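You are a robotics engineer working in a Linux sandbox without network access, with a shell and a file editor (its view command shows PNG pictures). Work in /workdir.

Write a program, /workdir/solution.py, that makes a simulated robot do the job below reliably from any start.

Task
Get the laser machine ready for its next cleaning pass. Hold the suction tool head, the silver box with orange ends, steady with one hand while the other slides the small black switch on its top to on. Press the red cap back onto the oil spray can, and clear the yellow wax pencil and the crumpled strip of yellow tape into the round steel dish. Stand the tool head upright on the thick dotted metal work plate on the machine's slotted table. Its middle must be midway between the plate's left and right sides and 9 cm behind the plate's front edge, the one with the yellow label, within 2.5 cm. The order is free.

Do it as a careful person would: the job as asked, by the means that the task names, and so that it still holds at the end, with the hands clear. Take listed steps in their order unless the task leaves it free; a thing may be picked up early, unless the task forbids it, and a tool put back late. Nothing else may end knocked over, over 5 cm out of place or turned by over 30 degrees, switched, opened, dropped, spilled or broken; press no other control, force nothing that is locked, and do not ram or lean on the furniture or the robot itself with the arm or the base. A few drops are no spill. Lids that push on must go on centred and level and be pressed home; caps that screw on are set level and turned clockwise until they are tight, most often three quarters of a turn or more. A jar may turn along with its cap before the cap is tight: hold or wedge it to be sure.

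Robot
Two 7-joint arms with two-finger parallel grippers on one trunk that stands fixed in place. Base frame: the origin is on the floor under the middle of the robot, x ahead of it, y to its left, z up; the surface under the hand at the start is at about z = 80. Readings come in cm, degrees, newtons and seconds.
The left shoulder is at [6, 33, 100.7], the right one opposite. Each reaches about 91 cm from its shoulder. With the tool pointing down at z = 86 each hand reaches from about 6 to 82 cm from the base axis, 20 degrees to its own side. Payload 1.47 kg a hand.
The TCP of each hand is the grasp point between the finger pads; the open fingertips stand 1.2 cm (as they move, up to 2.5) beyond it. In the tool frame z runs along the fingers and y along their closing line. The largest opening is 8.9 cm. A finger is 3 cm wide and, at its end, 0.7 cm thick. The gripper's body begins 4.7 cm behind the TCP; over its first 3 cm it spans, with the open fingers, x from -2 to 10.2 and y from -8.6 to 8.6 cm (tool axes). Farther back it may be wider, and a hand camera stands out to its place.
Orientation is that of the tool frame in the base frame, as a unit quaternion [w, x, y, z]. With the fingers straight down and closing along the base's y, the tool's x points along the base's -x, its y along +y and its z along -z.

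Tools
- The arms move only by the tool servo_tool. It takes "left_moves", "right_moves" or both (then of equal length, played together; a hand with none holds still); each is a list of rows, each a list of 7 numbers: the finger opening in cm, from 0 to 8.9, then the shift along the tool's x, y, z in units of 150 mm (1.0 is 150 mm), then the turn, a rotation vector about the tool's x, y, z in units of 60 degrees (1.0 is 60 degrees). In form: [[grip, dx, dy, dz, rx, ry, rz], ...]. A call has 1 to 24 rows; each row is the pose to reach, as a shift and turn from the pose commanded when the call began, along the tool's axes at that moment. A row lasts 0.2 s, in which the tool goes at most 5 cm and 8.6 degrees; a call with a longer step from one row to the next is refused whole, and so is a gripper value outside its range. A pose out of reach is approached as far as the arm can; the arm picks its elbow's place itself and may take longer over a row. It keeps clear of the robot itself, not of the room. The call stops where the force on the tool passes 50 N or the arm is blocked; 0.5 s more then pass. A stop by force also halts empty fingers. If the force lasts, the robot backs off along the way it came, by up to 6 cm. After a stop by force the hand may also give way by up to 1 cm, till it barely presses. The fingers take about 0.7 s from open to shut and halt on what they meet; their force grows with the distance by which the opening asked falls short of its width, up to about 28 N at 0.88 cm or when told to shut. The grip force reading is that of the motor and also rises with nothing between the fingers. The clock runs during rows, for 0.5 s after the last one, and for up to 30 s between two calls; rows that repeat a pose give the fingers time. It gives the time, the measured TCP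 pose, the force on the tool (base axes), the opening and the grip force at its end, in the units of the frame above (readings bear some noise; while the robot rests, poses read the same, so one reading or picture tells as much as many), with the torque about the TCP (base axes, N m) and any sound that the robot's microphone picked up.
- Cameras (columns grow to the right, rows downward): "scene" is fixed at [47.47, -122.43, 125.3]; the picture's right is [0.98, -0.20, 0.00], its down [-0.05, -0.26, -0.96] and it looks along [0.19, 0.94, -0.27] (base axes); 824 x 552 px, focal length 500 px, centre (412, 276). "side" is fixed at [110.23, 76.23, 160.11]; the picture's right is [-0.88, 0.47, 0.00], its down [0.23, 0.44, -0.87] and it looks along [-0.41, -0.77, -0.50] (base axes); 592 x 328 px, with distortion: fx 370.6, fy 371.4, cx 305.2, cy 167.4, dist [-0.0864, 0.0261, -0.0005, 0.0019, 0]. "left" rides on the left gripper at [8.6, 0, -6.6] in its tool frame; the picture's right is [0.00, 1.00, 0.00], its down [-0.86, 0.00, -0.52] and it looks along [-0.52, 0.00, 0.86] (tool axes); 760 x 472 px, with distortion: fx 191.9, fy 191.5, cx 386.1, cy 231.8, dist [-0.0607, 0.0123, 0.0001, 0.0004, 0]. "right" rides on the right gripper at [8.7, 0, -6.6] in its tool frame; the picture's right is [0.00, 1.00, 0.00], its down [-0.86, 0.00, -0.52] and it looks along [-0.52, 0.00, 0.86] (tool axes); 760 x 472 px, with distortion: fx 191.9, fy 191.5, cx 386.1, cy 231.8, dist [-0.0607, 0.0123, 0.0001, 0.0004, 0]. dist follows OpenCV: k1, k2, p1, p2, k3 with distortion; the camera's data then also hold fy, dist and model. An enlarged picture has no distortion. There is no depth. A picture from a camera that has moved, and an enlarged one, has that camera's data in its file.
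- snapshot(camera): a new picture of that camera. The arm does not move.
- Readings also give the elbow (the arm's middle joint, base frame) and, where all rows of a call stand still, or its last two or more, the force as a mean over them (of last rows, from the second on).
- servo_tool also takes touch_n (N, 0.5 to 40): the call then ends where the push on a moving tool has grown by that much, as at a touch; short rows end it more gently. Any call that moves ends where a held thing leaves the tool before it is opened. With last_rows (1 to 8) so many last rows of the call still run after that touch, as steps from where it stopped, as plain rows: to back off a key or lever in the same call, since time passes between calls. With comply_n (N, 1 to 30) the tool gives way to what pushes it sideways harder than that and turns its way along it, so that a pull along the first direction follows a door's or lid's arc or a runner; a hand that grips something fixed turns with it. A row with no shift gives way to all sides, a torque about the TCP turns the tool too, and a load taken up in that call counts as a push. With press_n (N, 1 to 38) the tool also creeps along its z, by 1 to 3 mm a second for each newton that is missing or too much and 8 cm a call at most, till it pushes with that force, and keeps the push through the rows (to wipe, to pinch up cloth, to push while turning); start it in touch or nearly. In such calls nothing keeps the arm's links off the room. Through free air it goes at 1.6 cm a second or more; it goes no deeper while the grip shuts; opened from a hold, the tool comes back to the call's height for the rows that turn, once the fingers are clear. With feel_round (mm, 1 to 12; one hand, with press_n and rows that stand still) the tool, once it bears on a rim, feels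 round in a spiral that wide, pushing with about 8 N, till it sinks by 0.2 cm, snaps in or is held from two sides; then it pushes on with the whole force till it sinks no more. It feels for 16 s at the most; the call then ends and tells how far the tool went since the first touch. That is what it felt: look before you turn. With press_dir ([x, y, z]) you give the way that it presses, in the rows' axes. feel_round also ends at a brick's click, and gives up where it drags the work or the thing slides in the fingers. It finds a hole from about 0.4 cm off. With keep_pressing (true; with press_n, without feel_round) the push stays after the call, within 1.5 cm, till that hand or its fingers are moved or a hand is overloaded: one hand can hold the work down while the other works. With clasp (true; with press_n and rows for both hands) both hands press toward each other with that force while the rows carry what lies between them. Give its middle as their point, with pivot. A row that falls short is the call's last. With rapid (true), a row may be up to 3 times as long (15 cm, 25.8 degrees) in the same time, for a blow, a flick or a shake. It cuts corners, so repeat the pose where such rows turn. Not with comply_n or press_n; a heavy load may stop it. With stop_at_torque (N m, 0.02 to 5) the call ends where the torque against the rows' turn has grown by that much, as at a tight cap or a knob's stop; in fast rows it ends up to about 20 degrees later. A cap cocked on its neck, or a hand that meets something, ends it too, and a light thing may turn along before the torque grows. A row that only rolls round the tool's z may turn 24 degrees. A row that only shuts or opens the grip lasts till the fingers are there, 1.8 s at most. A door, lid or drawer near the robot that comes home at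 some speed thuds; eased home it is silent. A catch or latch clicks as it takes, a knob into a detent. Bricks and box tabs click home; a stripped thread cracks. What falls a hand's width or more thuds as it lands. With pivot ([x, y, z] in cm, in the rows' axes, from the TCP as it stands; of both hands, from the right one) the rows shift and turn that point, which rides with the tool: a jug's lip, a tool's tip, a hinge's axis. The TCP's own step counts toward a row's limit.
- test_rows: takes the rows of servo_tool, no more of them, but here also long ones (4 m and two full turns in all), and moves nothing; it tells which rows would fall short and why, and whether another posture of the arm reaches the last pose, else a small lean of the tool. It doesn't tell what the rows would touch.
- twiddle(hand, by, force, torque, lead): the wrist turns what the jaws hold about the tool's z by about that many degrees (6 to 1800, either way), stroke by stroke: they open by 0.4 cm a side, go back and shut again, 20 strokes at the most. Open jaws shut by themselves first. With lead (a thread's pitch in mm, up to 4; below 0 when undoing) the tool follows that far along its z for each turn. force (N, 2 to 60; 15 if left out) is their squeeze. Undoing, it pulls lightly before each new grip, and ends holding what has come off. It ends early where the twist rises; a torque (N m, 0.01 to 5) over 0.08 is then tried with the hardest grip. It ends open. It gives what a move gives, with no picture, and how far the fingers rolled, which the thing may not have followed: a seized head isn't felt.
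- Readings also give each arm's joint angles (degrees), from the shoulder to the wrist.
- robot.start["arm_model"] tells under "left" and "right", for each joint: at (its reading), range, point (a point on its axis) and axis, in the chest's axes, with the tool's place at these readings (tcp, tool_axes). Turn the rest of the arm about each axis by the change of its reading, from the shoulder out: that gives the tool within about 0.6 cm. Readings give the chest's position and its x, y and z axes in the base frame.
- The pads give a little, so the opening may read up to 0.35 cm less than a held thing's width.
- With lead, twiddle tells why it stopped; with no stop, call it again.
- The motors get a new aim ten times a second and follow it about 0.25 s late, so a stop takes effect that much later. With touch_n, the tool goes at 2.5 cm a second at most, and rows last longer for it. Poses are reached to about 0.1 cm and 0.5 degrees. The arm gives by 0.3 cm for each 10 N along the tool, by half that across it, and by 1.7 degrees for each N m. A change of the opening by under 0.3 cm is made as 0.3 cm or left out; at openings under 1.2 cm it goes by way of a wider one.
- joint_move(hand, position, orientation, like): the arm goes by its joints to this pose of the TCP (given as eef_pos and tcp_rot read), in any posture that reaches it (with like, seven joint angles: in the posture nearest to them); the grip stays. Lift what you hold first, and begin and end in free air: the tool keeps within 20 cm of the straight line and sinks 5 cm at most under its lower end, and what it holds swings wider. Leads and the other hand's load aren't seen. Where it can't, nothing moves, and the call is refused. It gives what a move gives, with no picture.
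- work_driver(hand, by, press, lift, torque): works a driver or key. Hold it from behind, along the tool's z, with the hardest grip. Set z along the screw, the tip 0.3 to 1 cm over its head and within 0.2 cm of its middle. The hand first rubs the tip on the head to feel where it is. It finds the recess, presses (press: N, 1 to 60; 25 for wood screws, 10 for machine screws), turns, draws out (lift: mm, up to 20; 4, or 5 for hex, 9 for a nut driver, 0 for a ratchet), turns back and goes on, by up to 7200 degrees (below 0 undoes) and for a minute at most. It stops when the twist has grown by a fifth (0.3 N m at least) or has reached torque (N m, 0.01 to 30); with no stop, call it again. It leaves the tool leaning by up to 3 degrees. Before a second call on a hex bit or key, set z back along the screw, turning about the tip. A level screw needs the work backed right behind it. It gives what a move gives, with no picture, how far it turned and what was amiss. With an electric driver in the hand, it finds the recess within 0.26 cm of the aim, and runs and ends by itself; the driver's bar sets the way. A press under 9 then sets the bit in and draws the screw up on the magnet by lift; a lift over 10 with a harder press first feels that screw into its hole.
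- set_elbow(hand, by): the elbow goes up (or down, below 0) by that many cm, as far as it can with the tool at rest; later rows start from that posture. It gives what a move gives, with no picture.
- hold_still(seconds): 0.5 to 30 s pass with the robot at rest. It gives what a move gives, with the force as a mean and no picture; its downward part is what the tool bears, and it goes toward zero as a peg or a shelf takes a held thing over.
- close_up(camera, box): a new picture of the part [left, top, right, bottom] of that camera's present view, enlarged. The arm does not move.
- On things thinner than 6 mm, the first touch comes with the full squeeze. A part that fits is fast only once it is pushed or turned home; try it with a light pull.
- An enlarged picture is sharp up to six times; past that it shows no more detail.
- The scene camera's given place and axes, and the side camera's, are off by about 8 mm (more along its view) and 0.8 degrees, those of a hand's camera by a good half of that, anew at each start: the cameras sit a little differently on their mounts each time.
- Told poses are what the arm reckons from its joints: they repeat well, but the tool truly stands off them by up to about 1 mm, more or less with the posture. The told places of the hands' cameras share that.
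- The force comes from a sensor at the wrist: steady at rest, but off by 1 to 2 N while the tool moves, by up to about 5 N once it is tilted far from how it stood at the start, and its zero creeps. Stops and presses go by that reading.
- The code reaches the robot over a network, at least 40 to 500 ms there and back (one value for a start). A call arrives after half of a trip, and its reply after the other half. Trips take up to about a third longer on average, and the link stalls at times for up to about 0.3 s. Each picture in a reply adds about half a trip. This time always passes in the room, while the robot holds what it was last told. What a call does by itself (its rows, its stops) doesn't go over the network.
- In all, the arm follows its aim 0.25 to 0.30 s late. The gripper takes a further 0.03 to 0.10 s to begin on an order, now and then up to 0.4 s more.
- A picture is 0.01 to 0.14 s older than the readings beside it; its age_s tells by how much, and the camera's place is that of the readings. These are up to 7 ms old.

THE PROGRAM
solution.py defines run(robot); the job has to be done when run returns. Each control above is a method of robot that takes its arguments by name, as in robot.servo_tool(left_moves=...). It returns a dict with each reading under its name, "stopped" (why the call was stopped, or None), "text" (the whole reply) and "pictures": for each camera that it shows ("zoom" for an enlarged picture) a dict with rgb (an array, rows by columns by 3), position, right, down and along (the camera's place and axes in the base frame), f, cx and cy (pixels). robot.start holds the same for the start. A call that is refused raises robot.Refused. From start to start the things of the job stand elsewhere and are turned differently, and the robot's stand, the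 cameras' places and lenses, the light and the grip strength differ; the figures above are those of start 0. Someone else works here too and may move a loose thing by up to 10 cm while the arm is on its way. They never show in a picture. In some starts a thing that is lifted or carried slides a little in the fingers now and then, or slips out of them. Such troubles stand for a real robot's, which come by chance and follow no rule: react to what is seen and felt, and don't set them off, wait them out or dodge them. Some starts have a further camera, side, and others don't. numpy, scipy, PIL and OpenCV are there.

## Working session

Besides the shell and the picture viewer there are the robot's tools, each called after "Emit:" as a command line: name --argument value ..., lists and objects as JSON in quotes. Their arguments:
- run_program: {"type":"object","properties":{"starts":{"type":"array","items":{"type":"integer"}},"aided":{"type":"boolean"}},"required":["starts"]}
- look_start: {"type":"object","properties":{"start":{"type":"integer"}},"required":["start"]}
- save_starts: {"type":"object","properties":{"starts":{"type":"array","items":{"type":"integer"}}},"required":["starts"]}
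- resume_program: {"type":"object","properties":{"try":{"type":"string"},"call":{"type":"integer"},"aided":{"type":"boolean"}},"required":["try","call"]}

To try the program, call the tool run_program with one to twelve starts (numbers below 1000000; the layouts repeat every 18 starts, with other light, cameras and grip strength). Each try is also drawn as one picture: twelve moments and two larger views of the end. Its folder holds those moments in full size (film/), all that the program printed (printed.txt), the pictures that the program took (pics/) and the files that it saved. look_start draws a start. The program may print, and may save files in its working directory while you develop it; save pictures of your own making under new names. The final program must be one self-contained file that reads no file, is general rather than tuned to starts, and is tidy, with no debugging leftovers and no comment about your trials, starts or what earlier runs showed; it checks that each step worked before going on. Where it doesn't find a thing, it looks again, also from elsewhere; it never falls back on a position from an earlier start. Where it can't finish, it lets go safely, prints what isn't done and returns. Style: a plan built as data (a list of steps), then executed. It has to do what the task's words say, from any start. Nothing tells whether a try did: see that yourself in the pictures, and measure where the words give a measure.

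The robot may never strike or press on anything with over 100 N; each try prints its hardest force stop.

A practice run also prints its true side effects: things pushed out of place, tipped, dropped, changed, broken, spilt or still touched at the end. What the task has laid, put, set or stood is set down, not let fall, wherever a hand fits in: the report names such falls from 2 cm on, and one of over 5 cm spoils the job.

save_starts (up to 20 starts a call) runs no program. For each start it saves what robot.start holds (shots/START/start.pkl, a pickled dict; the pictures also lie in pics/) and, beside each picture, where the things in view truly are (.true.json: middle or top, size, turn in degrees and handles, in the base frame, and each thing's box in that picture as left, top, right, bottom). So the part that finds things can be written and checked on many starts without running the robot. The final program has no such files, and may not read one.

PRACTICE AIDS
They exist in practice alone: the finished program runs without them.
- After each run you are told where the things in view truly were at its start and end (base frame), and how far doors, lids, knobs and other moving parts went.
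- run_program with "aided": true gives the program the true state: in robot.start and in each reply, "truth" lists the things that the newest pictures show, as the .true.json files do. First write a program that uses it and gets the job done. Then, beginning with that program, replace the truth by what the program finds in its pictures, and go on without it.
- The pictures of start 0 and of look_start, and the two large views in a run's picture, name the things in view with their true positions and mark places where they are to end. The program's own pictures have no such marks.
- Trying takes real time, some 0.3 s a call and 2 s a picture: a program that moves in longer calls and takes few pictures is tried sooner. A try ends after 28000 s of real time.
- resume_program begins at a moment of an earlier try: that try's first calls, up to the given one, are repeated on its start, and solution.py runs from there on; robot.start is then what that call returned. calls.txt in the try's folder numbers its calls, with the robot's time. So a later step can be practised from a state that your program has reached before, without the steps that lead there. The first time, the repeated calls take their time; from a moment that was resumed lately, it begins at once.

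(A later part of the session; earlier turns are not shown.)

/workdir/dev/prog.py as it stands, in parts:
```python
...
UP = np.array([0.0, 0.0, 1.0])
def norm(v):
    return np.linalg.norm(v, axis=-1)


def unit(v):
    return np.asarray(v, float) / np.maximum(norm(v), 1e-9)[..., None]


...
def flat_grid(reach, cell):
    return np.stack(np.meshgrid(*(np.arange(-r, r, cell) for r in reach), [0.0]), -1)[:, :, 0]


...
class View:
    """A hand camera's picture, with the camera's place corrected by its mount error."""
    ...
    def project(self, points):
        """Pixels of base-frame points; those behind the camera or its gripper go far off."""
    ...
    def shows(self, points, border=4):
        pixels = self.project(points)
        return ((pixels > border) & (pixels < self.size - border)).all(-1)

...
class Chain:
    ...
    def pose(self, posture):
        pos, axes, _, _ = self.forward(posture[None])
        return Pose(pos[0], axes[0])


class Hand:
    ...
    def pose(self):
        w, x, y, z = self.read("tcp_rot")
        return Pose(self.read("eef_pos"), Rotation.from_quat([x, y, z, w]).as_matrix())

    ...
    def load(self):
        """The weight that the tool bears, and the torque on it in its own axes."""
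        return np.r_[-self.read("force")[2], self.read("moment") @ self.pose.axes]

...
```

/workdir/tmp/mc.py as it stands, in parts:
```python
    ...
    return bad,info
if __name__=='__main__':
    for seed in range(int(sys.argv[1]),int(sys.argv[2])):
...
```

View /workdir/runs/033_start38/film.png

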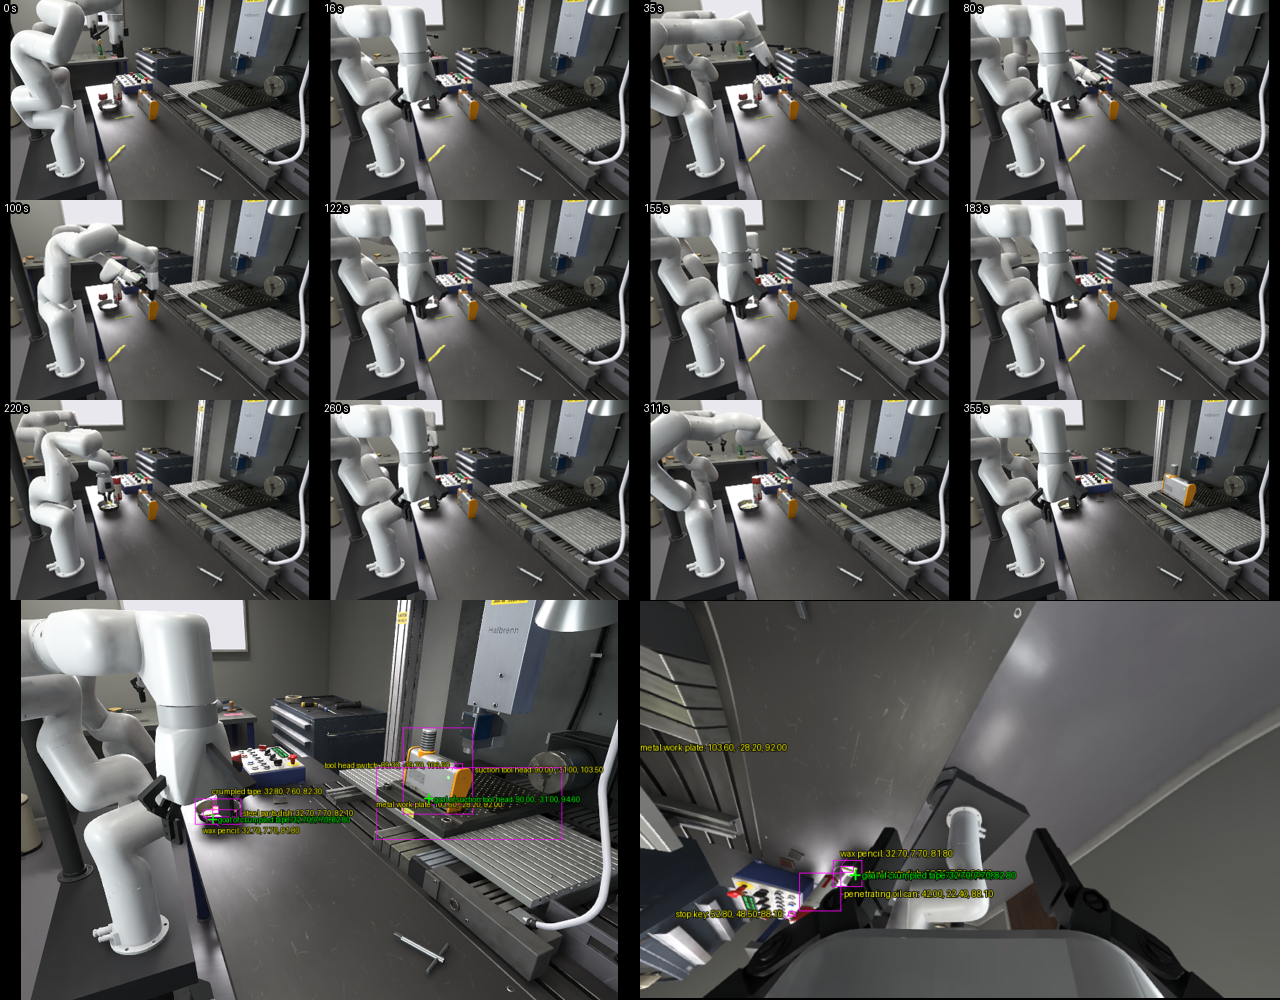

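Emit:
run_program --starts '[42,43,44,45,46,47]'

```text
start 42: the program ran to its end; ended at 250 s after 173 calls; force stops 0; side effects: none; picture: runs/034_start42/film.png
truly, at the start (base frame, cm): suction tool head middle [50.7, -10.9, 89.7], turned -90.0 degrees; tool head switch middle [50.4, -18.7, 92.8], slid to 0.0 (shut 0.0, open 0.9); penetrating oil can middle [39.7, 31.1, 88.1], turned -126.0 degrees; wax pencil middle [42.5, -26.3, 80.4], turned -13.0 degrees; steel parts dish middle [34.7, 0.1, 82.1], turned 110.0 degrees; crumpled tape middle [24.0, -22.5, 80.2], turned -145.0 degrees; metal work plate middle [98.6, -23.2, 92.0], turned -90.0 degrees; lid middle [27.0, 23.5, 82.3], turned -90.0 degrees; sooty test piece middle [51.5, 8.5, 80.4], turned -102.0 degrees; rusty test piece middle [55.0, 16.5, 80.4], turned -82.0 degrees; load key middle [47.8, 37.0, 88.1], slid to -0.0 (shut 0.0, open 0.4); chuck turn key middle [52.4, 35.6, 88.1], slid to -0.0 (shut 0.0, open 0.4)
truly, at the end (base frame, cm): suction tool head middle [85.1, -26.3, 103.5], turned -90.0 degrees; tool head switch middle [84.8, -35.0, 106.6], slid to 0.9 (shut 0.0, open 0.9); penetrating oil can middle [39.7, 31.1, 88.1], turned -126.0 degrees; wax pencil middle [34.7, -0.1, 81.8], turned -10.0 degrees; steel parts dish middle [34.7, 0.1, 82.1], turned 110.0 degrees; crumpled tape middle [34.8, -0.2, 82.3], turned -142.0 degrees; metal work plate middle [98.6, -23.2, 92.0], turned -90.0 degrees; start key middle [47.8, 60.0, 88.1], slid to -0.0 (shut 0.0, open 0.4); lid middle [39.7, 31.1, 95.3], turned -92.0 degrees; stop key middle [47.8, 53.5, 88.1], slid to -0.0 (shut 0.0, open 0.4); park key middle [47.8, 43.5, 88.1], slid to -0.0 (shut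 0.0, open 0.4); head right key middle [52.4, 57.1, 88.1], slid to -0.0 (shut 0.0, open 0.4); head left key middle [52.4, 61.4, 88.1], slid to -0.0 (shut 0.0, open 0.4); table out key middle [52.4, 52.8, 88.1], slid to -0.0 (shut 0.0, open 0.4); table in key middle [52.4, 48.5, 88.1], slid to -0.0 (shut 0.0, open 0.4); load key middle [47.8, 37.0, 88.1], slid to -0.0 (shut 0.0, open 0.4)
truly, parts that move: tool head switch slides from 0 (shut) to 9 (open) mm: 0 at the start, 0 to 9 on the way, 9 at the end; load key slides from 0 (shut) to 4 (open) mm: -0 at the start, -0 to -0 on the way, -0 at the end; chuck turn key slides from 0 (shut) to 4 (open) mm: -0 at the start, -0 to -0 on the way, -0 at the end; head up key slides from 0 (shut) to 4 (open) mm: -0 at the start, -0 to -0 on the way, -0 at the end; power dial turns from 0 (shut) to 120 (open) degrees: 60 at the start, 60 to 60 on the way, 60 at the end; emergency stop slides from 0 (shut) to 7 (open) mm: 0 at the start, 0 to 0 on the way, 0 at the end; park key slides from 0 (shut) to 4 (open) mm: -0 at the start, -0 to -0 on the way, -0 at the end; head down key slides from 0 (shut) to 4 (open) mm: -0 at the start, -0 to -0 on the way, -0 at the end
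All done.

start 43: the program ran to its end; ended at 292 s after 170 calls; force stops 0; side effects: none; picture: runs/034_start43/film.png
truly, at the start (base frame, cm): suction tool head middle [53.9, -21.0, 89.7], turned -90.0 degrees; tool head switch middle [53.7, -28.8, 92.8], slid to 0.0 (shut 0.0, open 0.9); penetrating oil can middle [20.0, 31.6, 88.1], turned -121.0 degrees; wax pencil middle [18.3, -12.4, 80.4], turned -178.0 degrees; steel parts dish middle [35.3, 4.0, 82.1], turned 136.0 degrees; crumpled tape middle [25.0, -32.7, 80.2], turned -74.0 degrees; metal work plate middle [98.6, -13.2, 92.0], turned -90.0 degrees
truly, at the end (base frame, cm): suction tool head middle [85.2, -16.2, 103.5], turned -89.0 degrees; tool head switch middle [85.1, -24.9, 106.6], slid to 0.9 (shut 0.0, open 0.9); penetrating oil can middle [20.0, 31.6, 88.1], turned -121.0 degrees; wax pencil middle [35.3, 4.1, 81.8], turned -170.0 degrees; steel parts dish middle [35.3, 4.0, 82.1], turned 136.0 degrees; crumpled tape middle [35.5, 4.1, 82.3], turned -38.0 degrees; metal work plate middle [98.6, -13.2, 92.0], turned -90.0 degrees; lid middle [20.0, 31.6, 95.3], turned 150.0 degrees; park key middle [47.8, 53.5, 88.1], slid to -0.0 (shut 0.0, open 0.4); stop key middle [47.8, 63.5, 88.1], slid to -0.0 (shut 0.0, open 0.4); load key middle [47.8, 47.0, 88.1], slid to -0.0 (shut 0.0, open 0.4); start key middle [47.8, 70.0, 88.1], slid to -0.0 (shut 0.0, open 0.4); table in key middle [52.4, 58.5, 88.1], slid to -0.0 (shut 0.0, open 0.4); head down key middle [52.4, 54.2, 88.1], slid to -0.0 (shut 0.0, open 0.4); table out key middle [52.4, 62.8, 88.1], slid to -0.0 (shut 0.0, open 0.4); head up key middle [52.4, 49.9, 88.1], slid to -0.0 (shut 0.0, open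 0.4)
truly, parts that move: tool head switch slides from 0 (shut) to 9 (open) mm: 0 at the start, 0 to 9 on the way, 9 at the end; chuck turn key slides from 0 (shut) to 4 (open) mm: -0 at the start, -0 to -0 on the way, -0 at the end; load key slides from 0 (shut) to 4 (open) mm: -0 at the start, -0 to -0 on the way, -0 at the end; power dial turns from 0 (shut) to 120 (open) degrees: 60 at the start, 60 to 60 on the way, 60 at the end; head up key slides from 0 (shut) to 4 (open) mm: -0 at the start, -0 to -0 on the way, -0 at the end; emergency stop slides from 0 (shut) to 7 (open) mm: 0 at the start, 0 to 0 on the way, 0 at the end; park key slides from 0 (shut) to 4 (open) mm: -0 at the start, -0 to -0 on the way, -0 at the end; head down key slides from 0 (shut) to 4 (open) mm: -0 at the start, -0 to -0 on the way, -0 at the end
All done.

start 44: the program ran to its end; ended at 293 s after 174 calls; force stops 0; side effects: none; picture: runs/034_start44/film.png
truly, at the start (base frame, cm): suction tool head middle [55.3, -2.9, 89.7], turned -90.0 degrees; tool head switch middle [55.0, -10.7, 92.8], slid to 0.0 (shut 0.0, open 0.9); penetrating oil can middle [28.8, 47.7, 88.1], turned -37.0 degrees; wax pencil middle [24.2, -1.6, 80.4], turned 179.0 degrees; steel parts dish middle [29.2, 18.6, 82.1], turned 4.0 degrees; crumpled tape middle [37.3, -40.5, 80.2], turned -64.0 degrees; metal work plate middle [98.6, -3.2, 92.0], turned -90.0 degrees; lid middle [27.0, 36.0, 82.3], turned -90.0 degrees; sooty test piece middle [51.5, 21.0, 80.4], turned -102.0 degrees
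truly, at the end (base frame, cm): suction tool head middle [85.2, -6.2, 103.5], turned -90.0 degrees; tool head switch middle [84.9, -14.9, 106.6], slid to 0.9 (shut 0.0, open 0.9); penetrating oil can middle [28.9, 47.6, 88.1], turned -37.0 degrees; wax pencil middle [29.2, 18.7, 82.6], turned 169.0 degrees; steel parts dish middle [29.2, 18.6, 82.1], turned 4.0 degrees; crumpled tape middle [29.1, 18.7, 82.1], turned -60.0 degrees; metal work plate middle [98.6, -3.2, 92.0], turned -90.0 degrees; lid middle [28.9, 47.6, 95.3], turned -89.0 degrees; load key middle [47.8, 57.0, 88.1], slid to -0.0 (shut 0.0, open 0.4); park key middle [47.8, 63.5, 88.1], slid to -0.0 (shut 0.0, open 0.4); head up key middle [52.4, 59.9, 88.1], slid to -0.0 (shut 0.0, open 0.4); chuck turn key middle [52.4, 55.6, 88.1], slid to -0.0 (shut 0.0, open 0.4); head down key middle [52.4, 64.2, 88.1], slid to -0.0 (shut 0.0, open 0.4)
truly, parts that move: tool head switch slides from 0 (shut) to 9 (open) mm: 0 at the start, 0 to 9 on the way, 9 at the end; chuck turn key slides from 0 (shut) to 4 (open) mm: -0 at the start, -0 to -0 on the way, -0 at the end; emergency stop slides from 0 (shut) to 7 (open) mm: 0 at the start, 0 to 0 on the way, 0 at the end; load key slides from 0 (shut) to 4 (open) mm: -0 at the start, -0 to -0 on the way, -0 at the end; head up key slides from 0 (shut) to 4 (open) mm: -0 at the start, -0 to -0 on the way, -0 at the end; park key slides from 0 (shut) to 4 (open) mm: -0 at the start, -0 to -0 on the way, -0 at the end; power dial turns from 0 (shut) to 120 (open) degrees: 60 at the start, 60 to 60 on the way, 60 at the end; head down key slides from 0 (shut) to 4 (open) mm: -0 at the start, -0 to -0 on the way, -0 at the end
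All done.

start 45: the program ran to its end; ended at 356 s after 196 calls; force stops 0; side effects: none; picture: runs/034_start45/film.png
truly, at the start (base frame, cm): suction tool head middle [44.1, -0.3, 89.7], turned -90.0 degrees; tool head switch middle [43.8, -8.1, 92.8], slid to 0.0 (shut 0.0, open 0.9); penetrating oil can middle [32.0, 43.2, 88.1], turned -134.0 degrees; wax pencil middle [23.3, -15.6, 80.4], turned -65.0 degrees; steel parts dish middle [25.9, 8.2, 82.1], turned -129.0 degrees; crumpled tape middle [33.4, -40.1, 80.2], turned 123.0 degrees; metal work plate middle [98.6, -3.2, 92.0], turned -90.0 degrees
truly, at the end (base frame, cm): suction tool head middle [84.9, -6.1, 103.5], turned -90.0 degrees; tool head switch middle [84.6, -14.8, 106.6], slid to 0.9 (shut 0.0, open 0.9); penetrating oil can middle [32.0, 43.2, 88.1], turned -134.0 degrees; wax pencil middle [25.7, 8.2, 81.8], turned -70.0 degrees; steel parts dish middle [25.9, 8.2, 82.1], turned -129.0 degrees; crumpled tape middle [25.9, 8.3, 82.3], turned 120.0 degrees; metal work plate middle [98.6, -3.2, 92.0], turned -90.0 degrees; lid middle [32.0, 43.2, 95.3], turned -90.0 degrees; load key middle [47.8, 57.0, 88.1], slid to -0.0 (shut 0.0, open 0.4); park key middle [47.8, 63.5, 88.1], slid to -0.0 (shut 0.0, open 0.4); head up key middle [52.4, 59.9, 88.1], slid to -0.0 (shut 0.0, open 0.4); chuck turn key middle [52.4, 55.6, 88.1], slid to -0.0 (shut 0.0, open 0.4); head down key middle [52.4, 64.2, 88.1], slid to -0.0 (shut 0.0, open 0.4); table in key middle [52.4, 68.5, 88.1], slid to -0.0 (shut 0.0, open 0.4); table out key middle [52.4, 72.8, 88.1], slid to -0.0 (shut 0.0, open 0.4); head right key middle [52.4, 77.1, 88.1], slid to -0.0 (shut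 0.0, open 0.4)
truly, parts that move: tool head switch slides from 0 (shut) to 9 (open) mm: 0 at the start, 0 to 9 on the way, 9 at the end; chuck turn key slides from 0 (shut) to 4 (open) mm: -0 at the start, -0 to -0 on the way, -0 at the end; emergency stop slides from 0 (shut) to 7 (open) mm: 0 at the start, 0 to 0 on the way, 0 at the end; load key slides from 0 (shut) to 4 (open) mm: -0 at the start, -0 to -0 on the way, -0 at the end; head up key slides from 0 (shut) to 4 (open) mm: -0 at the start, -0 to -0 on the way, -0 at the end; park key slides from 0 (shut) to 4 (open) mm: -0 at the start, -0 to -0 on the way, -0 at the end; power dial turns from 0 (shut) to 120 (open) degrees: 60 at the start, 60 to 60 on the way, 60 at the end; head down key slides from 0 (shut) to 4 (open) mm: -0 at the start, -0 to -0 on the way, -0 at the end
Trying to clear the first strip (pencil or tape) into the dish: the fingers did not close on the first strip
Trying to clear the first strip (pencil or tape) into the dish: the first strip has moved
All done.

start 46: the program ran to its end; ended at 283 s after 191 calls; force stops 0; side effects: none; picture: runs/034_start46/film.png
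truly, at the start (base frame, cm): suction tool head middle [43.7, -15.1, 89.7], turned -90.0 degrees; tool head switch middle [43.5, -22.9, 92.8], slid to 0.0 (shut 0.0, open 0.9); penetrating oil can middle [31.8, 40.9, 88.1], turned 152.0 degrees; wax pencil middle [32.8, -4.7, 80.4], turned 87.0 degrees; steel parts dish middle [29.4, 10.7, 82.1], turned -77.0 degrees; crumpled tape middle [27.7, -22.3, 80.2], turned 51.0 degrees; metal work plate middle [98.6, -13.2, 92.0], turned -90.0 degrees; lid middle [27.0, 28.9, 82.3], turned -90.0 degrees; sooty test piece middle [51.5, 13.9, 80.4], turned -102.0 degrees; rusty test piece middle [55.0, 21.9, 80.4], turned -82.0 degrees; load key middle [47.8, 47.0, 88.1], slid to -0.0 (shut 0.0, open 0.4)
truly, at the end (base frame, cm): suction tool head middle [84.8, -16.2, 103.5], turned -90.0 degrees; tool head switch middle [84.5, -24.9, 106.6], slid to 0.9 (shut 0.0, open 0.9); penetrating oil can middle [31.9, 40.8, 88.1], turned 152.0 degrees; wax pencil middle [29.7, 10.7, 81.8], turned 90.0 degrees; steel parts dish middle [29.4, 10.6, 82.1], turned -77.0 degrees; crumpled tape middle [29.5, 10.5, 82.3], turned 60.0 degrees; metal work plate middle [98.6, -13.2, 92.0], turned -90.0 degrees; lid middle [31.9, 40.8, 95.3], turned -90.0 degrees; park key middle [47.8, 53.5, 88.1], slid to -0.0 (shut 0.0, open 0.4); stop key middle [47.8, 63.5, 88.1], slid to -0.0 (shut 0.0, open 0.4); load key middle [47.8, 47.0, 88.1], slid to -0.0 (shut 0.0, open 0.4); table in key middle [52.4, 58.5, 88.1], slid to -0.0 (shut 0.0, open 0.4); head down key middle [52.4, 54.2, 88.1], slid to -0.0 (shut 0.0, open 0.4); head up key middle [52.4, 49.9, 88.1], slid to -0.0 (shut 0.0, open 0.4); head right key middle [52.4, 67.1, 88.1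], slid to -0.0 (shut 0.0, open 0.4); chuck turn key middle [52.4, 45.6, 88.1], slid to -0.0 (shut 0.0, open 0.4)
truly, parts that move: tool head switch slides from 0 (shut) to 9 (open) mm: 0 at the start, 0 to 9 on the way, 9 at the end; load key slides from 0 (shut) to 4 (open) mm: -0 at the start, -0 to -0 on the way, -0 at the end; chuck turn key slides from 0 (shut) to 4 (open) mm: -0 at the start, -0 to -0 on the way, -0 at the end; power dial turns from 0 (shut) to 120 (open) degrees: 60 at the start, 60 to 60 on the way, 60 at the end; head up key slides from 0 (shut) to 4 (open) mm: -0 at the start, -0 to -0 on the way, -0 at the end; emergency stop slides from 0 (shut) to 7 (open) mm: 0 at the start, 0 to 0 on the way, 0 at the end; park key slides from 0 (shut) to 4 (open) mm: -0 at the start, -0 to -0 on the way, -0 at the end; head down key slides from 0 (shut) to 4 (open) mm: -0 at the start, -0 to -0 on the way, -0 at the end
Trying to clear the first strip (pencil or tape) into the dish: the fingers did not close on the first strip
Trying to clear the first strip (pencil or tape) into the dish: the first strip has moved
All done.

start 47: the program ran to its end; ended at 256 s after 171 calls; force stops 0; side effects: none; picture: runs/034_start47/film.png
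truly, at the start (base frame, cm): suction tool head middle [54.0, -15.2, 89.7], turned -90.0 degrees; tool head switch middle [53.8, -23.0, 92.8], slid to 0.0 (shut 0.0, open 0.9); penetrating oil can middle [34.2, 10.6, 88.1], turned 15.0 degrees; wax pencil middle [28.8, -41.2, 80.4], turned -152.0 degrees; steel parts dish middle [28.5, -4.5, 82.1], turned -67.0 degrees; crumpled tape middle [22.7, -50.8, 80.2], turned 14.0 degrees; metal work plate middle [98.6, -33.2, 92.0], turned -90.0 degrees; sooty test piece middle [47.3, 4.0, 80.4], turned -102.0 degrees; lid middle [22.8, 19.0, 82.3], turned -90.0 degrees; load key middle [47.8, 27.0, 88.1], slid to -0.0 (shut 0.0, open 0.4); rusty test piece middle [50.8, 12.0, 80.4], turned -82.0 degrees
truly, at the end (base frame, cm): suction tool head middle [84.9, -36.1, 103.5], turned -90.0 degrees; tool head switch middle [84.7, -44.8, 106.6], slid to 0.9 (shut 0.0, open 0.9); penetrating oil can middle [34.2, 10.6, 88.1], turned 15.0 degrees; wax pencil middle [28.5, -4.6, 81.8], turned -150.0 degrees; steel parts dish middle [28.5, -4.5, 82.1], turned -66.0 degrees; crumpled tape middle [28.4, -4.4, 82.3], turned 19.0 degrees; metal work plate middle [98.6, -33.2, 92.0], turned -90.0 degrees; start key middle [47.8, 50.0, 88.1], slid to -0.0 (shut 0.0, open 0.4); stop key middle [47.8, 43.5, 88.1], slid to -0.0 (shut 0.0, open 0.4); head left key middle [52.4, 51.4, 88.1], slid to -0.0 (shut 0.0, open 0.4); head right key middle [52.4, 47.1, 88.1], slid to -0.0 (shut 0.0, open 0.4); table out key middle [52.4, 42.8, 88.1], slid to -0.0 (shut 0.0, open 0.4); park key middle [47.8, 33.5, 88.1], slid to -0.0 (shut 0.0, open 0.4)
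truly, parts that move: tool head switch slides from 0 (shut) to 9 (open) mm: 0 at the start, 0 to 9 on the way, 9 at the end; load key slides from 0 (shut) to 4 (open) mm: -0 at the start, -0 to -0 on the way, -0 at the end; chuck turn key slides from 0 (shut) to 4 (open) mm: -0 at the start, -0 to -0 on the way, -0 at the end; head up key slides from 0 (shut) to 4 (open) mm: -0 at the start, -0 to -0 on the way, -0 at the end; park key slides from 0 (shut) to 4 (open) mm: -0 at the start, -0 to -0 on the way, -0 at the end; power dial turns from 0 (shut) to 120 (open) degrees: 60 at the start, 60 to 60 on the way, 60 at the end; head down key slides from 0 (shut) to 4 (open) mm: -0 at the start, -0 to -0 on the way, -0 at the end; emergency stop slides from 0 (shut) to 7 (open) mm: 0 at the start, 0 to 0 on the way, 0 at the end
All done.
```

```bash
cd /workdir; ls runs/033_start36/pics | tail -8; cat > tmp/capcheck.py <<'E'
import sys,glob,json; sys.path.insert(0,'dev')
from prog import *
def views(run):
    out=[]
    for f in sorted(glob.glob(f'runs/{run}/pics/*.png')):
        if 'scene' in f or 'side' in f: continue
        j=json.load(open(f[:-4]+'.json')); j=j.get('camera',j) if isinstance(j.get('camera'),dict) else j
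        j['rgb']=cv2.imread(f)[...,::-1]
        out.append((f.split('/')[-1][:-4],View(j,np.zeros(6))))
    return out
def face(v,p,half=11,n=300):
    z=unit(p-v.pose.pos); x=unit(np.cross(z,UP)); y=np.cross(z,x)
    g=np.linspace(-half,half,n); pts=p+g[None,:,None]*x+g[:,None,None]*y
    return cv2.remap(v.rgb,v.project(pts),None,cv2.INTER_CUBIC)[...,::-1].copy()
if __name__=='__main__':
    ims=[]
    for run,xy in eval(sys.argv[1]).items():
        p=np.array([*xy,91.]); V=views(run)
        c=[(n,v) for n,v in V[len(V)*3//4:] if v.dist.any() and v.shows(p+[[0,0,7],[0,0,-4]],10).all()]
        if not c: print(run,'none'); continue
        for n,v in sorted(c,key=lambda t:norm(t[1].pose.pos-p))[:2]:
            im=face(v,p); cv2.putText(im,run[4:]+' '+n,(4,16),0,.5,(0,255,0),1); ims.append(im)
    while len(ims)%5: ims.append(ims[0]*0)
    cv2.imwrite('tmp/f3.png',np.vstack([np.hstack(ims[i:i+5]) for i in range(0,len(ims),5)]))
E
head -c 400 runs/033_start36/pics/$(ls runs/033_start36/pics | grep json | tail -1); python tmp/capcheck.py "{'033_start36':(49,21),'033_start38':(42,22.4),'033_start40':(47.4,9.1),'033_start41':(39,18.1),'034_start47':(34.2,10.6)}"
```

```text
183_right.json
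183_right.png
184_zoom.json
184_zoom.png
194_right.json
194_right.png
195_zoom.json
195_zoom.png
{"position": [79.54, -25.54, 128.46], "right": [0.0006, -1.0, 0.0033], "down": [-0.9139, -0.0019, -0.4059], "along": [0.4059, -0.0028, -0.9139], "f": 711.4, "cx": 218.2, "cy": 307.0, "age_s": 0.041}033_start36 none
033_start41 none
034_start47 none
```

View /workdir/tmp/f3.png

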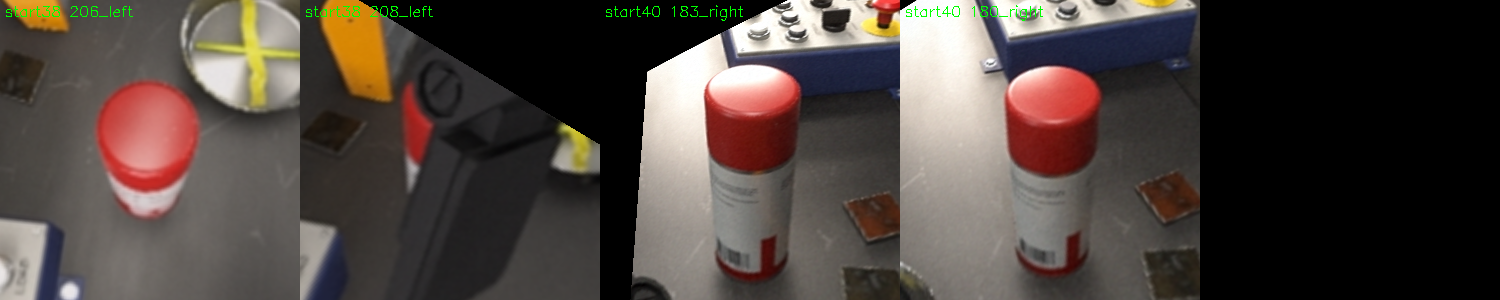

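```bash
cd /workdir; python - <<'E'
import sys; sys.path.insert(0,'tmp')
from capcheck import *
ims=[]
for run,xy in {'033_start36':(49,21),'033_start41':(39,18.1),'034_start47':(34.2,10.6)}.items():
    p=np.array([*xy,91.]); V=views(run)
    c=[(n,v) for n,v in V if v.dist.any() and v.shows(p+[[0,0,7],[0,0,-2]],4).all()]
    for n,v in c[-2:]:
        im=face(v,p); cv2.putText(im,run[4:]+' '+n,(4,16),0,.5,(0,255,0),1); ims.append(im)
row1=np.hstack(ims); ims=[]
for run,xy in {'034_start45':(23.3,-15.6),'034_start46':(32.8,-4.7)}.items():
    V=[(n,v) for n,v in views(run) if v.dist.any()]
    p=np.array([*xy,80.4])
    c=[(n,v) for n,v in V[14:] if norm((v.pose.pos-p)[:2])<18 and v.pose.pos[2]<104]
    print([n for n,v in c])
    for n,v in c[1:4]:
        g=flat_grid((14,14),28/300); im=cv2.remap(v.rgb,v.project(p+g),None,cv2.INTER_CUBIC)[:300,:300,::-1].copy()
        cv2.drawMarker(im,(150,150),(0,0,255)); cv2.putText(im,run[4:]+' '+n,(4,16),0,.5,(0,255,0),1); ims.append(im)
cv2.imwrite('tmp/f3.png',np.vstack([row1,np.hstack(ims)]))
E
```

```text
['126_right', '128_right', '141_right', '152_left', '154_left', '191_right', '197_right', '198_right']
['119_left', '121_left', '135_left', '144_left', '146_left', '155_left', '162_left', '163_left', '174_right', '176_right']
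```

View /workdir/tmp/f3.png

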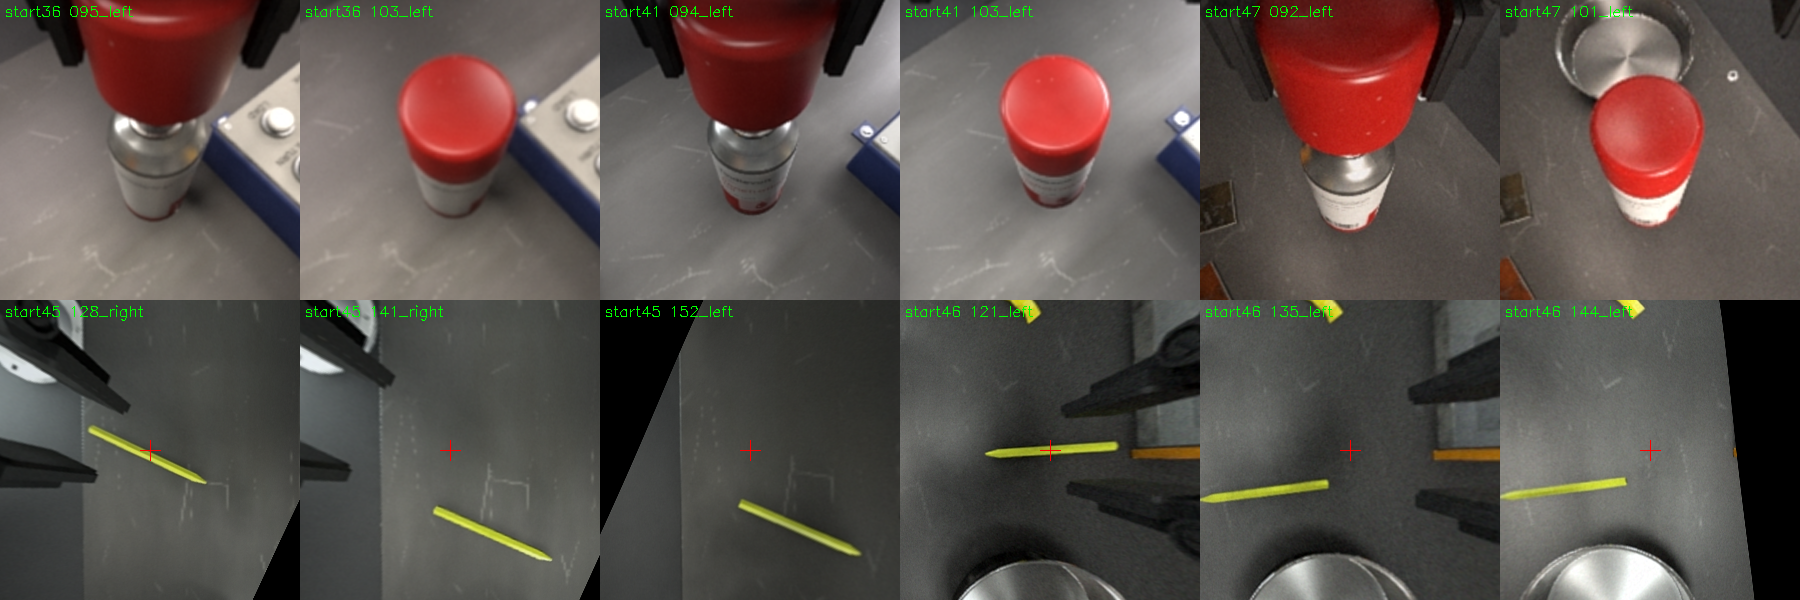

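Emit:
run_program --starts '[48,49,50,51,52,53]'

```text
start 48: the program ran to its end; ended at 300 s after 192 calls; force stops 0; side effects: none; picture: runs/035_start48/film.png
truly, at the start (base frame, cm): suction tool head middle [44.0, -34.9, 89.7], turned -90.0 degrees; tool head switch middle [43.8, -42.7, 92.8], slid to 0.0 (shut 0.0, open 0.9); penetrating oil can middle [44.2, 14.5, 88.1], turned -13.0 degrees; wax pencil middle [42.2, -14.5, 80.4], turned 54.0 degrees; steel parts dish middle [47.1, 0.2, 82.1], turned 81.0 degrees; crumpled tape middle [31.1, -42.0, 80.2], turned -30.0 degrees; metal work plate middle [108.6, -33.2, 92.0], turned -90.0 degrees; lid middle [37.0, 24.0, 82.3], turned -90.0 degrees; load key middle [57.8, 27.0, 88.1], slid to -0.0 (shut 0.0, open 0.4)
truly, at the end (base frame, cm): suction tool head middle [94.9, -36.0, 103.5], turned -89.0 degrees; tool head switch middle [94.9, -44.7, 106.6], slid to 0.9 (shut 0.0, open 0.9); penetrating oil can middle [44.2, 14.5, 88.1], turned -13.0 degrees; wax pencil middle [47.1, 0.3, 81.8], turned 70.0 degrees; steel parts dish middle [47.1, 0.2, 82.1], turned 81.0 degrees; crumpled tape middle [47.0, 0.1, 82.4], turned -160.0 degrees; metal work plate middle [108.6, -33.2, 92.0], turned -90.0 degrees
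truly, parts that move: tool head switch slides from 0 (shut) to 9 (open) mm: 0 at the start, 0 to 9 on the way, 9 at the end; load key slides from 0 (shut) to 4 (open) mm: -0 at the start, -0 to -0 on the way, -0 at the end; chuck turn key slides from 0 (shut) to 4 (open) mm: -0 at the start, -0 to -0 on the way, -0 at the end; park key slides from 0 (shut) to 4 (open) mm: -0 at the start, -0 to -0 on the way, -0 at the end; head up key slides from 0 (shut) to 4 (open) mm: -0 at the start, -0 to -0 on the way, -0 at the end; head down key slides from 0 (shut) to 4 (open) mm: -0 at the start, -0 to -0 on the way, -0 at the end; power dial turns from 0 (shut) to 120 (open) degrees: 60 at the start, 60 to 60 on the way, 60 at the end; table in key slides from 0 (shut) to 4 (open) mm: -0 at the start, -0 to -0 on the way, -0 at the end
All done.

start 49: the program ran to its end; ended at 280 s after 169 calls; force stops 0; side effects: none; picture: runs/035_start49/film.png
truly, at the start (base frame, cm): suction tool head middle [53.5, -15.4, 89.7], turned -90.0 degrees; tool head switch middle [53.3, -23.2, 92.8], slid to 0.0 (shut 0.0, open 0.9); penetrating oil can middle [47.6, 16.0, 88.1], turned 93.0 degrees; wax pencil middle [28.0, -18.7, 80.4], turned 42.0 degrees; steel parts dish middle [30.8, 4.5, 82.1], turned 176.0 degrees; crumpled tape middle [42.5, -27.7, 80.2], turned -43.0 degrees; metal work plate middle [103.6, -28.2, 92.0], turned -90.0 degrees; load key middle [52.8, 32.0, 88.1], slid to -0.0 (shut 0.0, open 0.4); lid middle [32.0, 30.0, 82.3], turned -90.0 degrees
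truly, at the end (base frame, cm): suction tool head middle [89.9, -31.0, 103.5], turned -89.0 degrees; tool head switch middle [89.8, -39.7, 106.6], slid to 0.9 (shut 0.0, open 0.9); penetrating oil can middle [47.6, 16.0, 88.1], turned 93.0 degrees; wax pencil middle [31.0, 4.3, 81.8], turned 50.0 degrees; steel parts dish middle [30.8, 4.5, 82.1], turned 177.0 degrees; crumpled tape middle [30.9, 4.6, 82.3], turned -82.0 degrees; metal work plate middle [103.6, -28.2, 92.0], turned -90.0 degrees; start key middle [52.8, 55.0, 88.1], slid to -0.0 (shut 0.0, open 0.4); stop key middle [52.8, 48.5, 88.1], slid to -0.0 (shut 0.0, open 0.4); head left key middle [57.4, 56.4, 88.1], slid to -0.0 (shut 0.0, open 0.4)
truly, parts that move: tool head switch slides from 0 (shut) to 9 (open) mm: 0 at the start, 0 to 9 on the way, 9 at the end; load key slides from 0 (shut) to 4 (open) mm: -0 at the start, -0 to -0 on the way, -0 at the end; chuck turn key slides from 0 (shut) to 4 (open) mm: -0 at the start, -0 to -0 on the way, -0 at the end; head up key slides from 0 (shut) to 4 (open) mm: -0 at the start, -0 to -0 on the way, -0 at the end; park key slides from 0 (shut) to 4 (open) mm: -0 at the start, -0 to -0 on the way, -0 at the end; power dial turns from 0 (shut) to 120 (open) degrees: 60 at the start, 60 to 60 on the way, 60 at the end; head down key slides from 0 (shut) to 4 (open) mm: -0 at the start, -0 to -0 on the way, -0 at the end; emergency stop slides from 0 (shut) to 7 (open) mm: 0 at the start, 0 to 0 on the way, 0 at the end
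All done.

start 50: the program ran to its end; ended at 328 s after 173 calls; force stops 0; side effects: none; picture: runs/035_start50/film.png
truly, at the start (base frame, cm): suction tool head middle [52.1, -19.7, 89.7], turned -90.0 degrees; tool head switch middle [51.9, -27.5, 92.8], slid to 0.0 (shut 0.0, open 0.9); penetrating oil can middle [27.3, 45.0, 88.1], turned -61.0 degrees; wax pencil middle [20.8, -4.0, 80.4], turned 5.0 degrees; steel parts dish middle [38.1, 17.5, 82.1], turned 75.0 degrees; crumpled tape middle [30.3, -16.1, 80.2], turned 17.0 degrees; metal work plate middle [98.6, -3.2, 92.0], turned -90.0 degrees; lid middle [27.0, 35.4, 82.3], turned -90.0 degrees
truly, at the end (base frame, cm): suction tool head middle [84.8, -6.3, 103.5], turned -90.0 degrees; tool head switch middle [84.5, -15.0, 106.6], slid to 0.9 (shut 0.0, open 0.9); penetrating oil can middle [27.3, 45.0, 88.1], turned -61.0 degrees; wax pencil middle [38.2, 17.4, 82.7], turned 10.0 degrees; steel parts dish middle [38.0, 17.5, 82.1], turned 75.0 degrees; crumpled tape middle [38.0, 17.4, 82.2], turned 22.0 degrees; metal work plate middle [98.6, -3.2, 92.0], turned -90.0 degrees; lid middle [27.3, 45.0, 95.3], turned -90.0 degrees; load key middle [47.8, 57.0, 88.1], slid to -0.0 (shut 0.0, open 0.4); head up key middle [52.4, 59.9, 88.1], slid to -0.0 (shut 0.0, open 0.4); chuck turn key middle [52.4, 55.6, 88.1], slid to -0.0 (shut 0.0, open 0.4)
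truly, parts that move: tool head switch slides from 0 (shut) to 9 (open) mm: 0 at the start, 0 to 9 on the way, 9 at the end; chuck turn key slides from 0 (shut) to 4 (open) mm: -0 at the start, -0 to -0 on the way, -0 at the end; emergency stop slides from 0 (shut) to 7 (open) mm: 0 at the start, 0 to 0 on the way, 0 at the end; load key slides from 0 (shut) to 4 (open) mm: -0 at the start, -0 to -0 on the way, -0 at the end; head up key slides from 0 (shut) to 4 (open) mm: -0 at the start, -0 to -0 on the way, -0 at the end; park key slides from 0 (shut) to 4 (open) mm: -0 at the start, -0 to -0 on the way, -0 at the end; power dial turns from 0 (shut) to 120 (open) degrees: 60 at the start, 60 to 60 on the way, 60 at the end; head down key slides from 0 (shut) to 4 (open) mm: -0 at the start, -0 to -0 on the way, -0 at the end
All done.

start 51: the program ran to its end; ended at 287 s after 179 calls; force stops 0; side effects: none; picture: runs/035_start51/film.png
truly, at the start (base frame, cm): suction tool head middle [41.4, -9.8, 89.7], turned -90.0 degrees; tool head switch middle [41.1, -17.6, 92.8], slid to 0.0 (shut 0.0, open 0.9); penetrating oil can middle [30.2, 14.3, 88.1], turned 94.0 degrees; wax pencil middle [23.0, -32.6, 80.4], turned 110.0 degrees; steel parts dish middle [27.0, 2.0, 82.1], turned -90.0 degrees; crumpled tape middle [36.2, -50.9, 80.2], turned -74.0 degrees; metal work plate middle [98.6, -28.2, 92.0], turned -90.0 degrees; sooty test piece middle [47.5, 9.0, 80.4], turned -102.0 degrees; load key middle [47.8, 32.0, 88.1], slid to -0.0 (shut 0.0, open 0.4); chuck turn key middle [52.4, 30.6, 88.1], slid to -0.0 (shut 0.0, open 0.4); rusty test piece middle [51.0, 17.0, 80.4], turned -82.0 degrees; lid middle [23.0,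 24.0, 82.3], turned -90.0 degrees
truly, at the end (base frame, cm): suction tool head middle [85.3, -31.0, 103.5], turned -89.0 degrees; tool head switch middle [85.2, -39.7, 106.6], slid to 0.9 (shut 0.0, open 0.9); penetrating oil can middle [30.2, 14.3, 88.1], turned 94.0 degrees; wax pencil middle [27.2, 1.9, 81.8], turned -50.0 degrees; steel parts dish middle [27.0, 2.0, 82.1], turned -90.0 degrees; crumpled tape middle [27.0, 2.0, 82.3], turned -60.0 degrees; metal work plate middle [98.6, -28.2, 92.0], turned -90.0 degrees; start key middle [47.8, 55.0, 88.1], slid to -0.0 (shut 0.0, open 0.4); stop key middle [47.8, 48.5, 88.1], slid to -0.0 (shut 0.0, open 0.4); head left key middle [52.4, 56.4, 88.1], slid to -0.0 (shut 0.0, open 0.4); head right key middle [52.4, 52.1, 88.1], slid to -0.0 (shut 0.0, open 0.4); table out key middle [52.4, 47.8, 88.1], slid to -0.0 (shut 0.0, open 0.4); park key middle [47.8, 38.5, 88.1], slid to -0.0 (shut 0.0, open 0.4); table in key middle [52.4, 43.5, 88.1], slid to -0.0 (shut 0.0, open 0.4); head down key middle [52.4, 39.2, 88.1], slid to -0.0 (shut 0.0, open 0.4)
truly, parts that move: tool head switch slides from 0 (shut) to 9 (open) mm: 0 at the start, 0 to 9 on the way, 9 at the end; load key slides from 0 (shut) to 4 (open) mm: -0 at the start, -0 to -0 on the way, -0 at the end; chuck turn key slides from 0 (shut) to 4 (open) mm: -0 at the start, -0 to -0 on the way, -0 at the end; head up key slides from 0 (shut) to 4 (open) mm: -0 at the start, -0 to -0 on the way, -0 at the end; power dial turns from 0 (shut) to 120 (open) degrees: 60 at the start, 60 to 60 on the way, 60 at the end; park key slides from 0 (shut) to 4 (open) mm: -0 at the start, -0 to -0 on the way, -0 at the end; emergency stop slides from 0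 (shut) to 7 (open) mm: 0 at the start, 0 to 0 on the way, 0 at the end; head down key slides from 0 (shut) to 4 (open) mm: -0 at the start, -0 to -0 on the way, -0 at the end
All done.

start 52: the program ran to its end; ended at 275 s after 168 calls; force stops 0; side effects: none; picture: runs/035_start52/film.png
truly, at the start (base frame, cm): suction tool head middle [47.9, -26.6, 89.7], turned -90.0 degrees; tool head switch middle [47.7, -34.4, 92.8], slid to 0.0 (shut 0.0, open 0.9); penetrating oil can middle [43.2, 13.8, 88.1], turned -112.0 degrees; wax pencil middle [28.5, -39.5, 80.4], turned -108.0 degrees; steel parts dish middle [31.3, -5.0, 82.1], turned 48.0 degrees; crumpled tape middle [36.5, -46.8, 80.2], turned -83.0 degrees; metal work plate middle [103.6, -28.2, 92.0], turned -90.0 degrees
truly, at the end (base frame, cm): suction tool head middle [90.2, -31.1, 103.5], turned -89.0 degrees; tool head switch middle [90.1, -39.8, 106.6], slid to 0.9 (shut 0.0, open 0.9); penetrating oil can middle [43.2, 13.8, 88.1], turned -111.0 degrees; wax pencil middle [31.3, -5.1, 81.8], turned -130.0 degrees; steel parts dish middle [31.3, -5.0, 82.1], turned 48.0 degrees; crumpled tape middle [31.2, -5.0, 82.3], turned -80.0 degrees; metal work plate middle [103.6, -28.2, 92.0], turned -90.0 degrees; stop key middle [52.8, 48.5, 88.1], slid to -0.0 (shut 0.0, open 0.4)
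truly, parts that move: tool head switch slides from 0 (shut) to 9 (open) mm: 0 at the start, 0 to 9 on the way, 9 at the end; load key slides from 0 (shut) to 4 (open) mm: -0 at the start, -0 to -0 on the way, -0 at the end; chuck turn key slides from 0 (shut) to 4 (open) mm: -0 at the start, -0 to -0 on the way, -0 at the end; head up key slides from 0 (shut) to 4 (open) mm: -0 at the start, -0 to -0 on the way, -0 at the end; park key slides from 0 (shut) to 4 (open) mm: -0 at the start, -0 to -0 on the way, -0 at the end; power dial turns from 0 (shut) to 120 (open) degrees: 60 at the start, 60 to 60 on the way, 60 at the end; head down key slides from 0 (shut) to 4 (open) mm: -0 at the start, -0 to -0 on the way, -0 at the end; emergency stop slides from 0 (shut) to 7 (open) mm: 0 at the start, 0 to 0 on the way, 0 at the end
All done.

start 53: the program ran to its end; ended at 303 s after 217 calls; force stops 0; side effects: none; picture: runs/035_start53/film.png
truly, at the start (base frame, cm): suction tool head middle [46.6, -29.6, 89.7], turned -90.0 degrees; tool head switch middle [46.4, -37.4, 92.8], slid to 0.0 (shut 0.0, open 0.9); penetrating oil can middle [39.0, 24.5, 88.1], turned -116.0 degrees; wax pencil middle [26.4, -27.5, 80.4], turned -131.0 degrees; steel parts dish middle [33.2, -2.4, 82.1], turned 93.0 degrees; crumpled tape middle [37.8, -39.1, 80.2], turned 70.0 degrees; metal work plate middle [98.6, -23.2, 92.0], turned -90.0 degrees; lid middle [27.0, 21.4, 82.3], turned -90.0 degrees; sooty test piece middle [51.5, 6.4, 80.4], turned -102.0 degrees; rusty test piece middle [55.0, 14.4, 80.4], turned -82.0 degrees
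truly, at the end (base frame, cm): suction tool head middle [85.1, -26.1, 103.5], turned -89.0 degrees; tool head switch middle [85.0, -34.8, 106.6], slid to 0.9 (shut 0.0, open 0.9); penetrating oil can middle [39.0, 24.5, 88.1], turned -116.0 degrees; wax pencil middle [33.2, -2.5, 81.8], turned -170.0 degrees; steel parts dish middle [33.2, -2.4, 82.1], turned 93.0 degrees; crumpled tape middle [33.2, -2.5, 82.3], turned 60.0 degrees; metal work plate middle [98.6, -23.2, 92.0], turned -90.0 degrees; start key middle [47.8, 60.0, 88.1], slid to -0.0 (shut 0.0, open 0.4); stop key middle [47.8, 53.5, 88.1], slid to -0.0 (shut 0.0, open 0.4); park key middle [47.8, 43.5, 88.1], slid to -0.0 (shut 0.0, open 0.4); head right key middle [52.4, 57.1, 88.1], slid to -0.0 (shut 0.0, open 0.4); head left key middle [52.4, 61.4, 88.1], slid to -0.0 (shut 0.0, open 0.4); table out key middle [52.4, 52.8, 88.1], slid to -0.0 (shut 0.0, open 0.4); table in key middle [52.4, 48.5, 88.1], slid to -0.0 (shut 0.0, open 0.4); lid middle [39.0, 24.5, 95.3], turned -95.0 degrees; load key middle [47.8, 37.0, 88.1], slid to -0.0 (shut 0.0, open 0.4)
truly, parts that move: tool head switch slides from 0 (shut) to 9 (open) mm: 0 at the start, 0 to 9 on the way, 9 at the end; load key slides from 0 (shut) to 4 (open) mm: -0 at the start, -0 to -0 on the way, -0 at the end; chuck turn key slides from 0 (shut) to 4 (open) mm: -0 at the start, -0 to -0 on the way, -0 at the end; head up key slides from 0 (shut) to 4 (open) mm: -0 at the start, -0 to -0 on the way, -0 at the end; power dial turns from 0 (shut) to 120 (open) degrees: 60 at the start, 60 to 60 on the way, 60 at the end; emergency stop slides from 0 (shut) to 7 (open) mm: 0 at the start, 0 to 0 on the way, 0 at the end; park key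 slides from 0 (shut) to 4 (open) mm: -0 at the start, -0 to -0 on the way, -0 at the end; head down key slides from 0 (shut) to 4 (open) mm: -0 at the start, -0 to -0 on the way, -0 at the end
Trying to clear the second strip (pencil or tape) into the dish: the right hand did not arrive: stopped in row 11 (right hand): the held thing left the tool; the commanded pose is now the measured one
All done.
```

```bash
cd /workdir; python - <<'E'
import sys; sys.path.insert(0,'tmp')
from capcheck import *
ims=[]
for run,xy in {'035_start48':(44.2,14.5),'035_start49':(47.6,16),'035_start51':(30.2,14.3),'035_start52':(43.2,13.8)}.items():
    p=np.array([*xy,91.]); V=views(run)
    n,v=[(n,v) for n,v in V if v.dist.any() and v.shows(p+[[0,0,7],[0,0,-2]],4).all()][-1]
    im=face(v,p); cv2.putText(im,run[4:]+' '+n,(4,16),0,.5,(0,255,0),1); ims.append(im)
for run,xy in {'035_start51':(27,2),'035_start53':(33.2,-2.4)}.items():
    p=np.array([*xy,82.]); V=views(run)
    n,v=[(n,v) for n,v in V if v.dist.any() and norm(v.pose.pos-p)<26][-1]
    im=face(v,p); cv2.putText(im,run[4:]+' '+n,(4,16),0,.5,(0,255,0),1); ims.append(im)
cv2.imwrite('tmp/f3.png',np.hstack(ims))
E
cmp solution.py dev/prog.py && cmp solution.py runs/035_start53/solution.py && echo same; grep -n "open(\|pickle\|imread\|truth\|TODO\|debug" solution.py; grep -n "#" solution.py | grep -v "# ----" | cut -c1-150
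```

```text
same
117:# A column that reaches down from its pose: a rectangle of these half sides, grown by the radius.
133:GRIPPER_SLOPE = 0.72  # below this slope of its rays a hand camera sees the gripper's body
293:# Strokes lie on a thing's edges; spots are points that have (+1) or lack (-1) its colour.
302:# The tool head: its origin is under its middle, y runs to the end with the ribbed stub.
347:# The pencil and the tape: the origin is in the middle and x runs along them.
358:# The work plate: its origin is midway along its front edge, level with the dotted top; x runs back.
516:GRIPPER_BODY = np.array([  # balls (x, y, z, radius) in the tool's axes
754:# Each thing: its shape when upright, the turn to search over, the least score that counts as
755:# seen, whether it is measured in an enlarged picture, and its shape if it may have fallen.
764:# The room that things take: the owner, the middle of the top in its axes, and a block's sizes.
892:# A way to do something: the tool's poses in order, the things that it may come close to, and
893:# the balls through which a load passes.
937:HEAD_WEIGHT, HEAD_TORQUE = 11.5, 0.021  # N, and N m for each degree that the hanging head leans
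1091:# Where the left hand looks from (x, y, height, heading, lean); the right one mirrors it.
1522:PLAN = [*WORK, *WORK, FINISH]  # what was blocked in the first round may be free in the second
```

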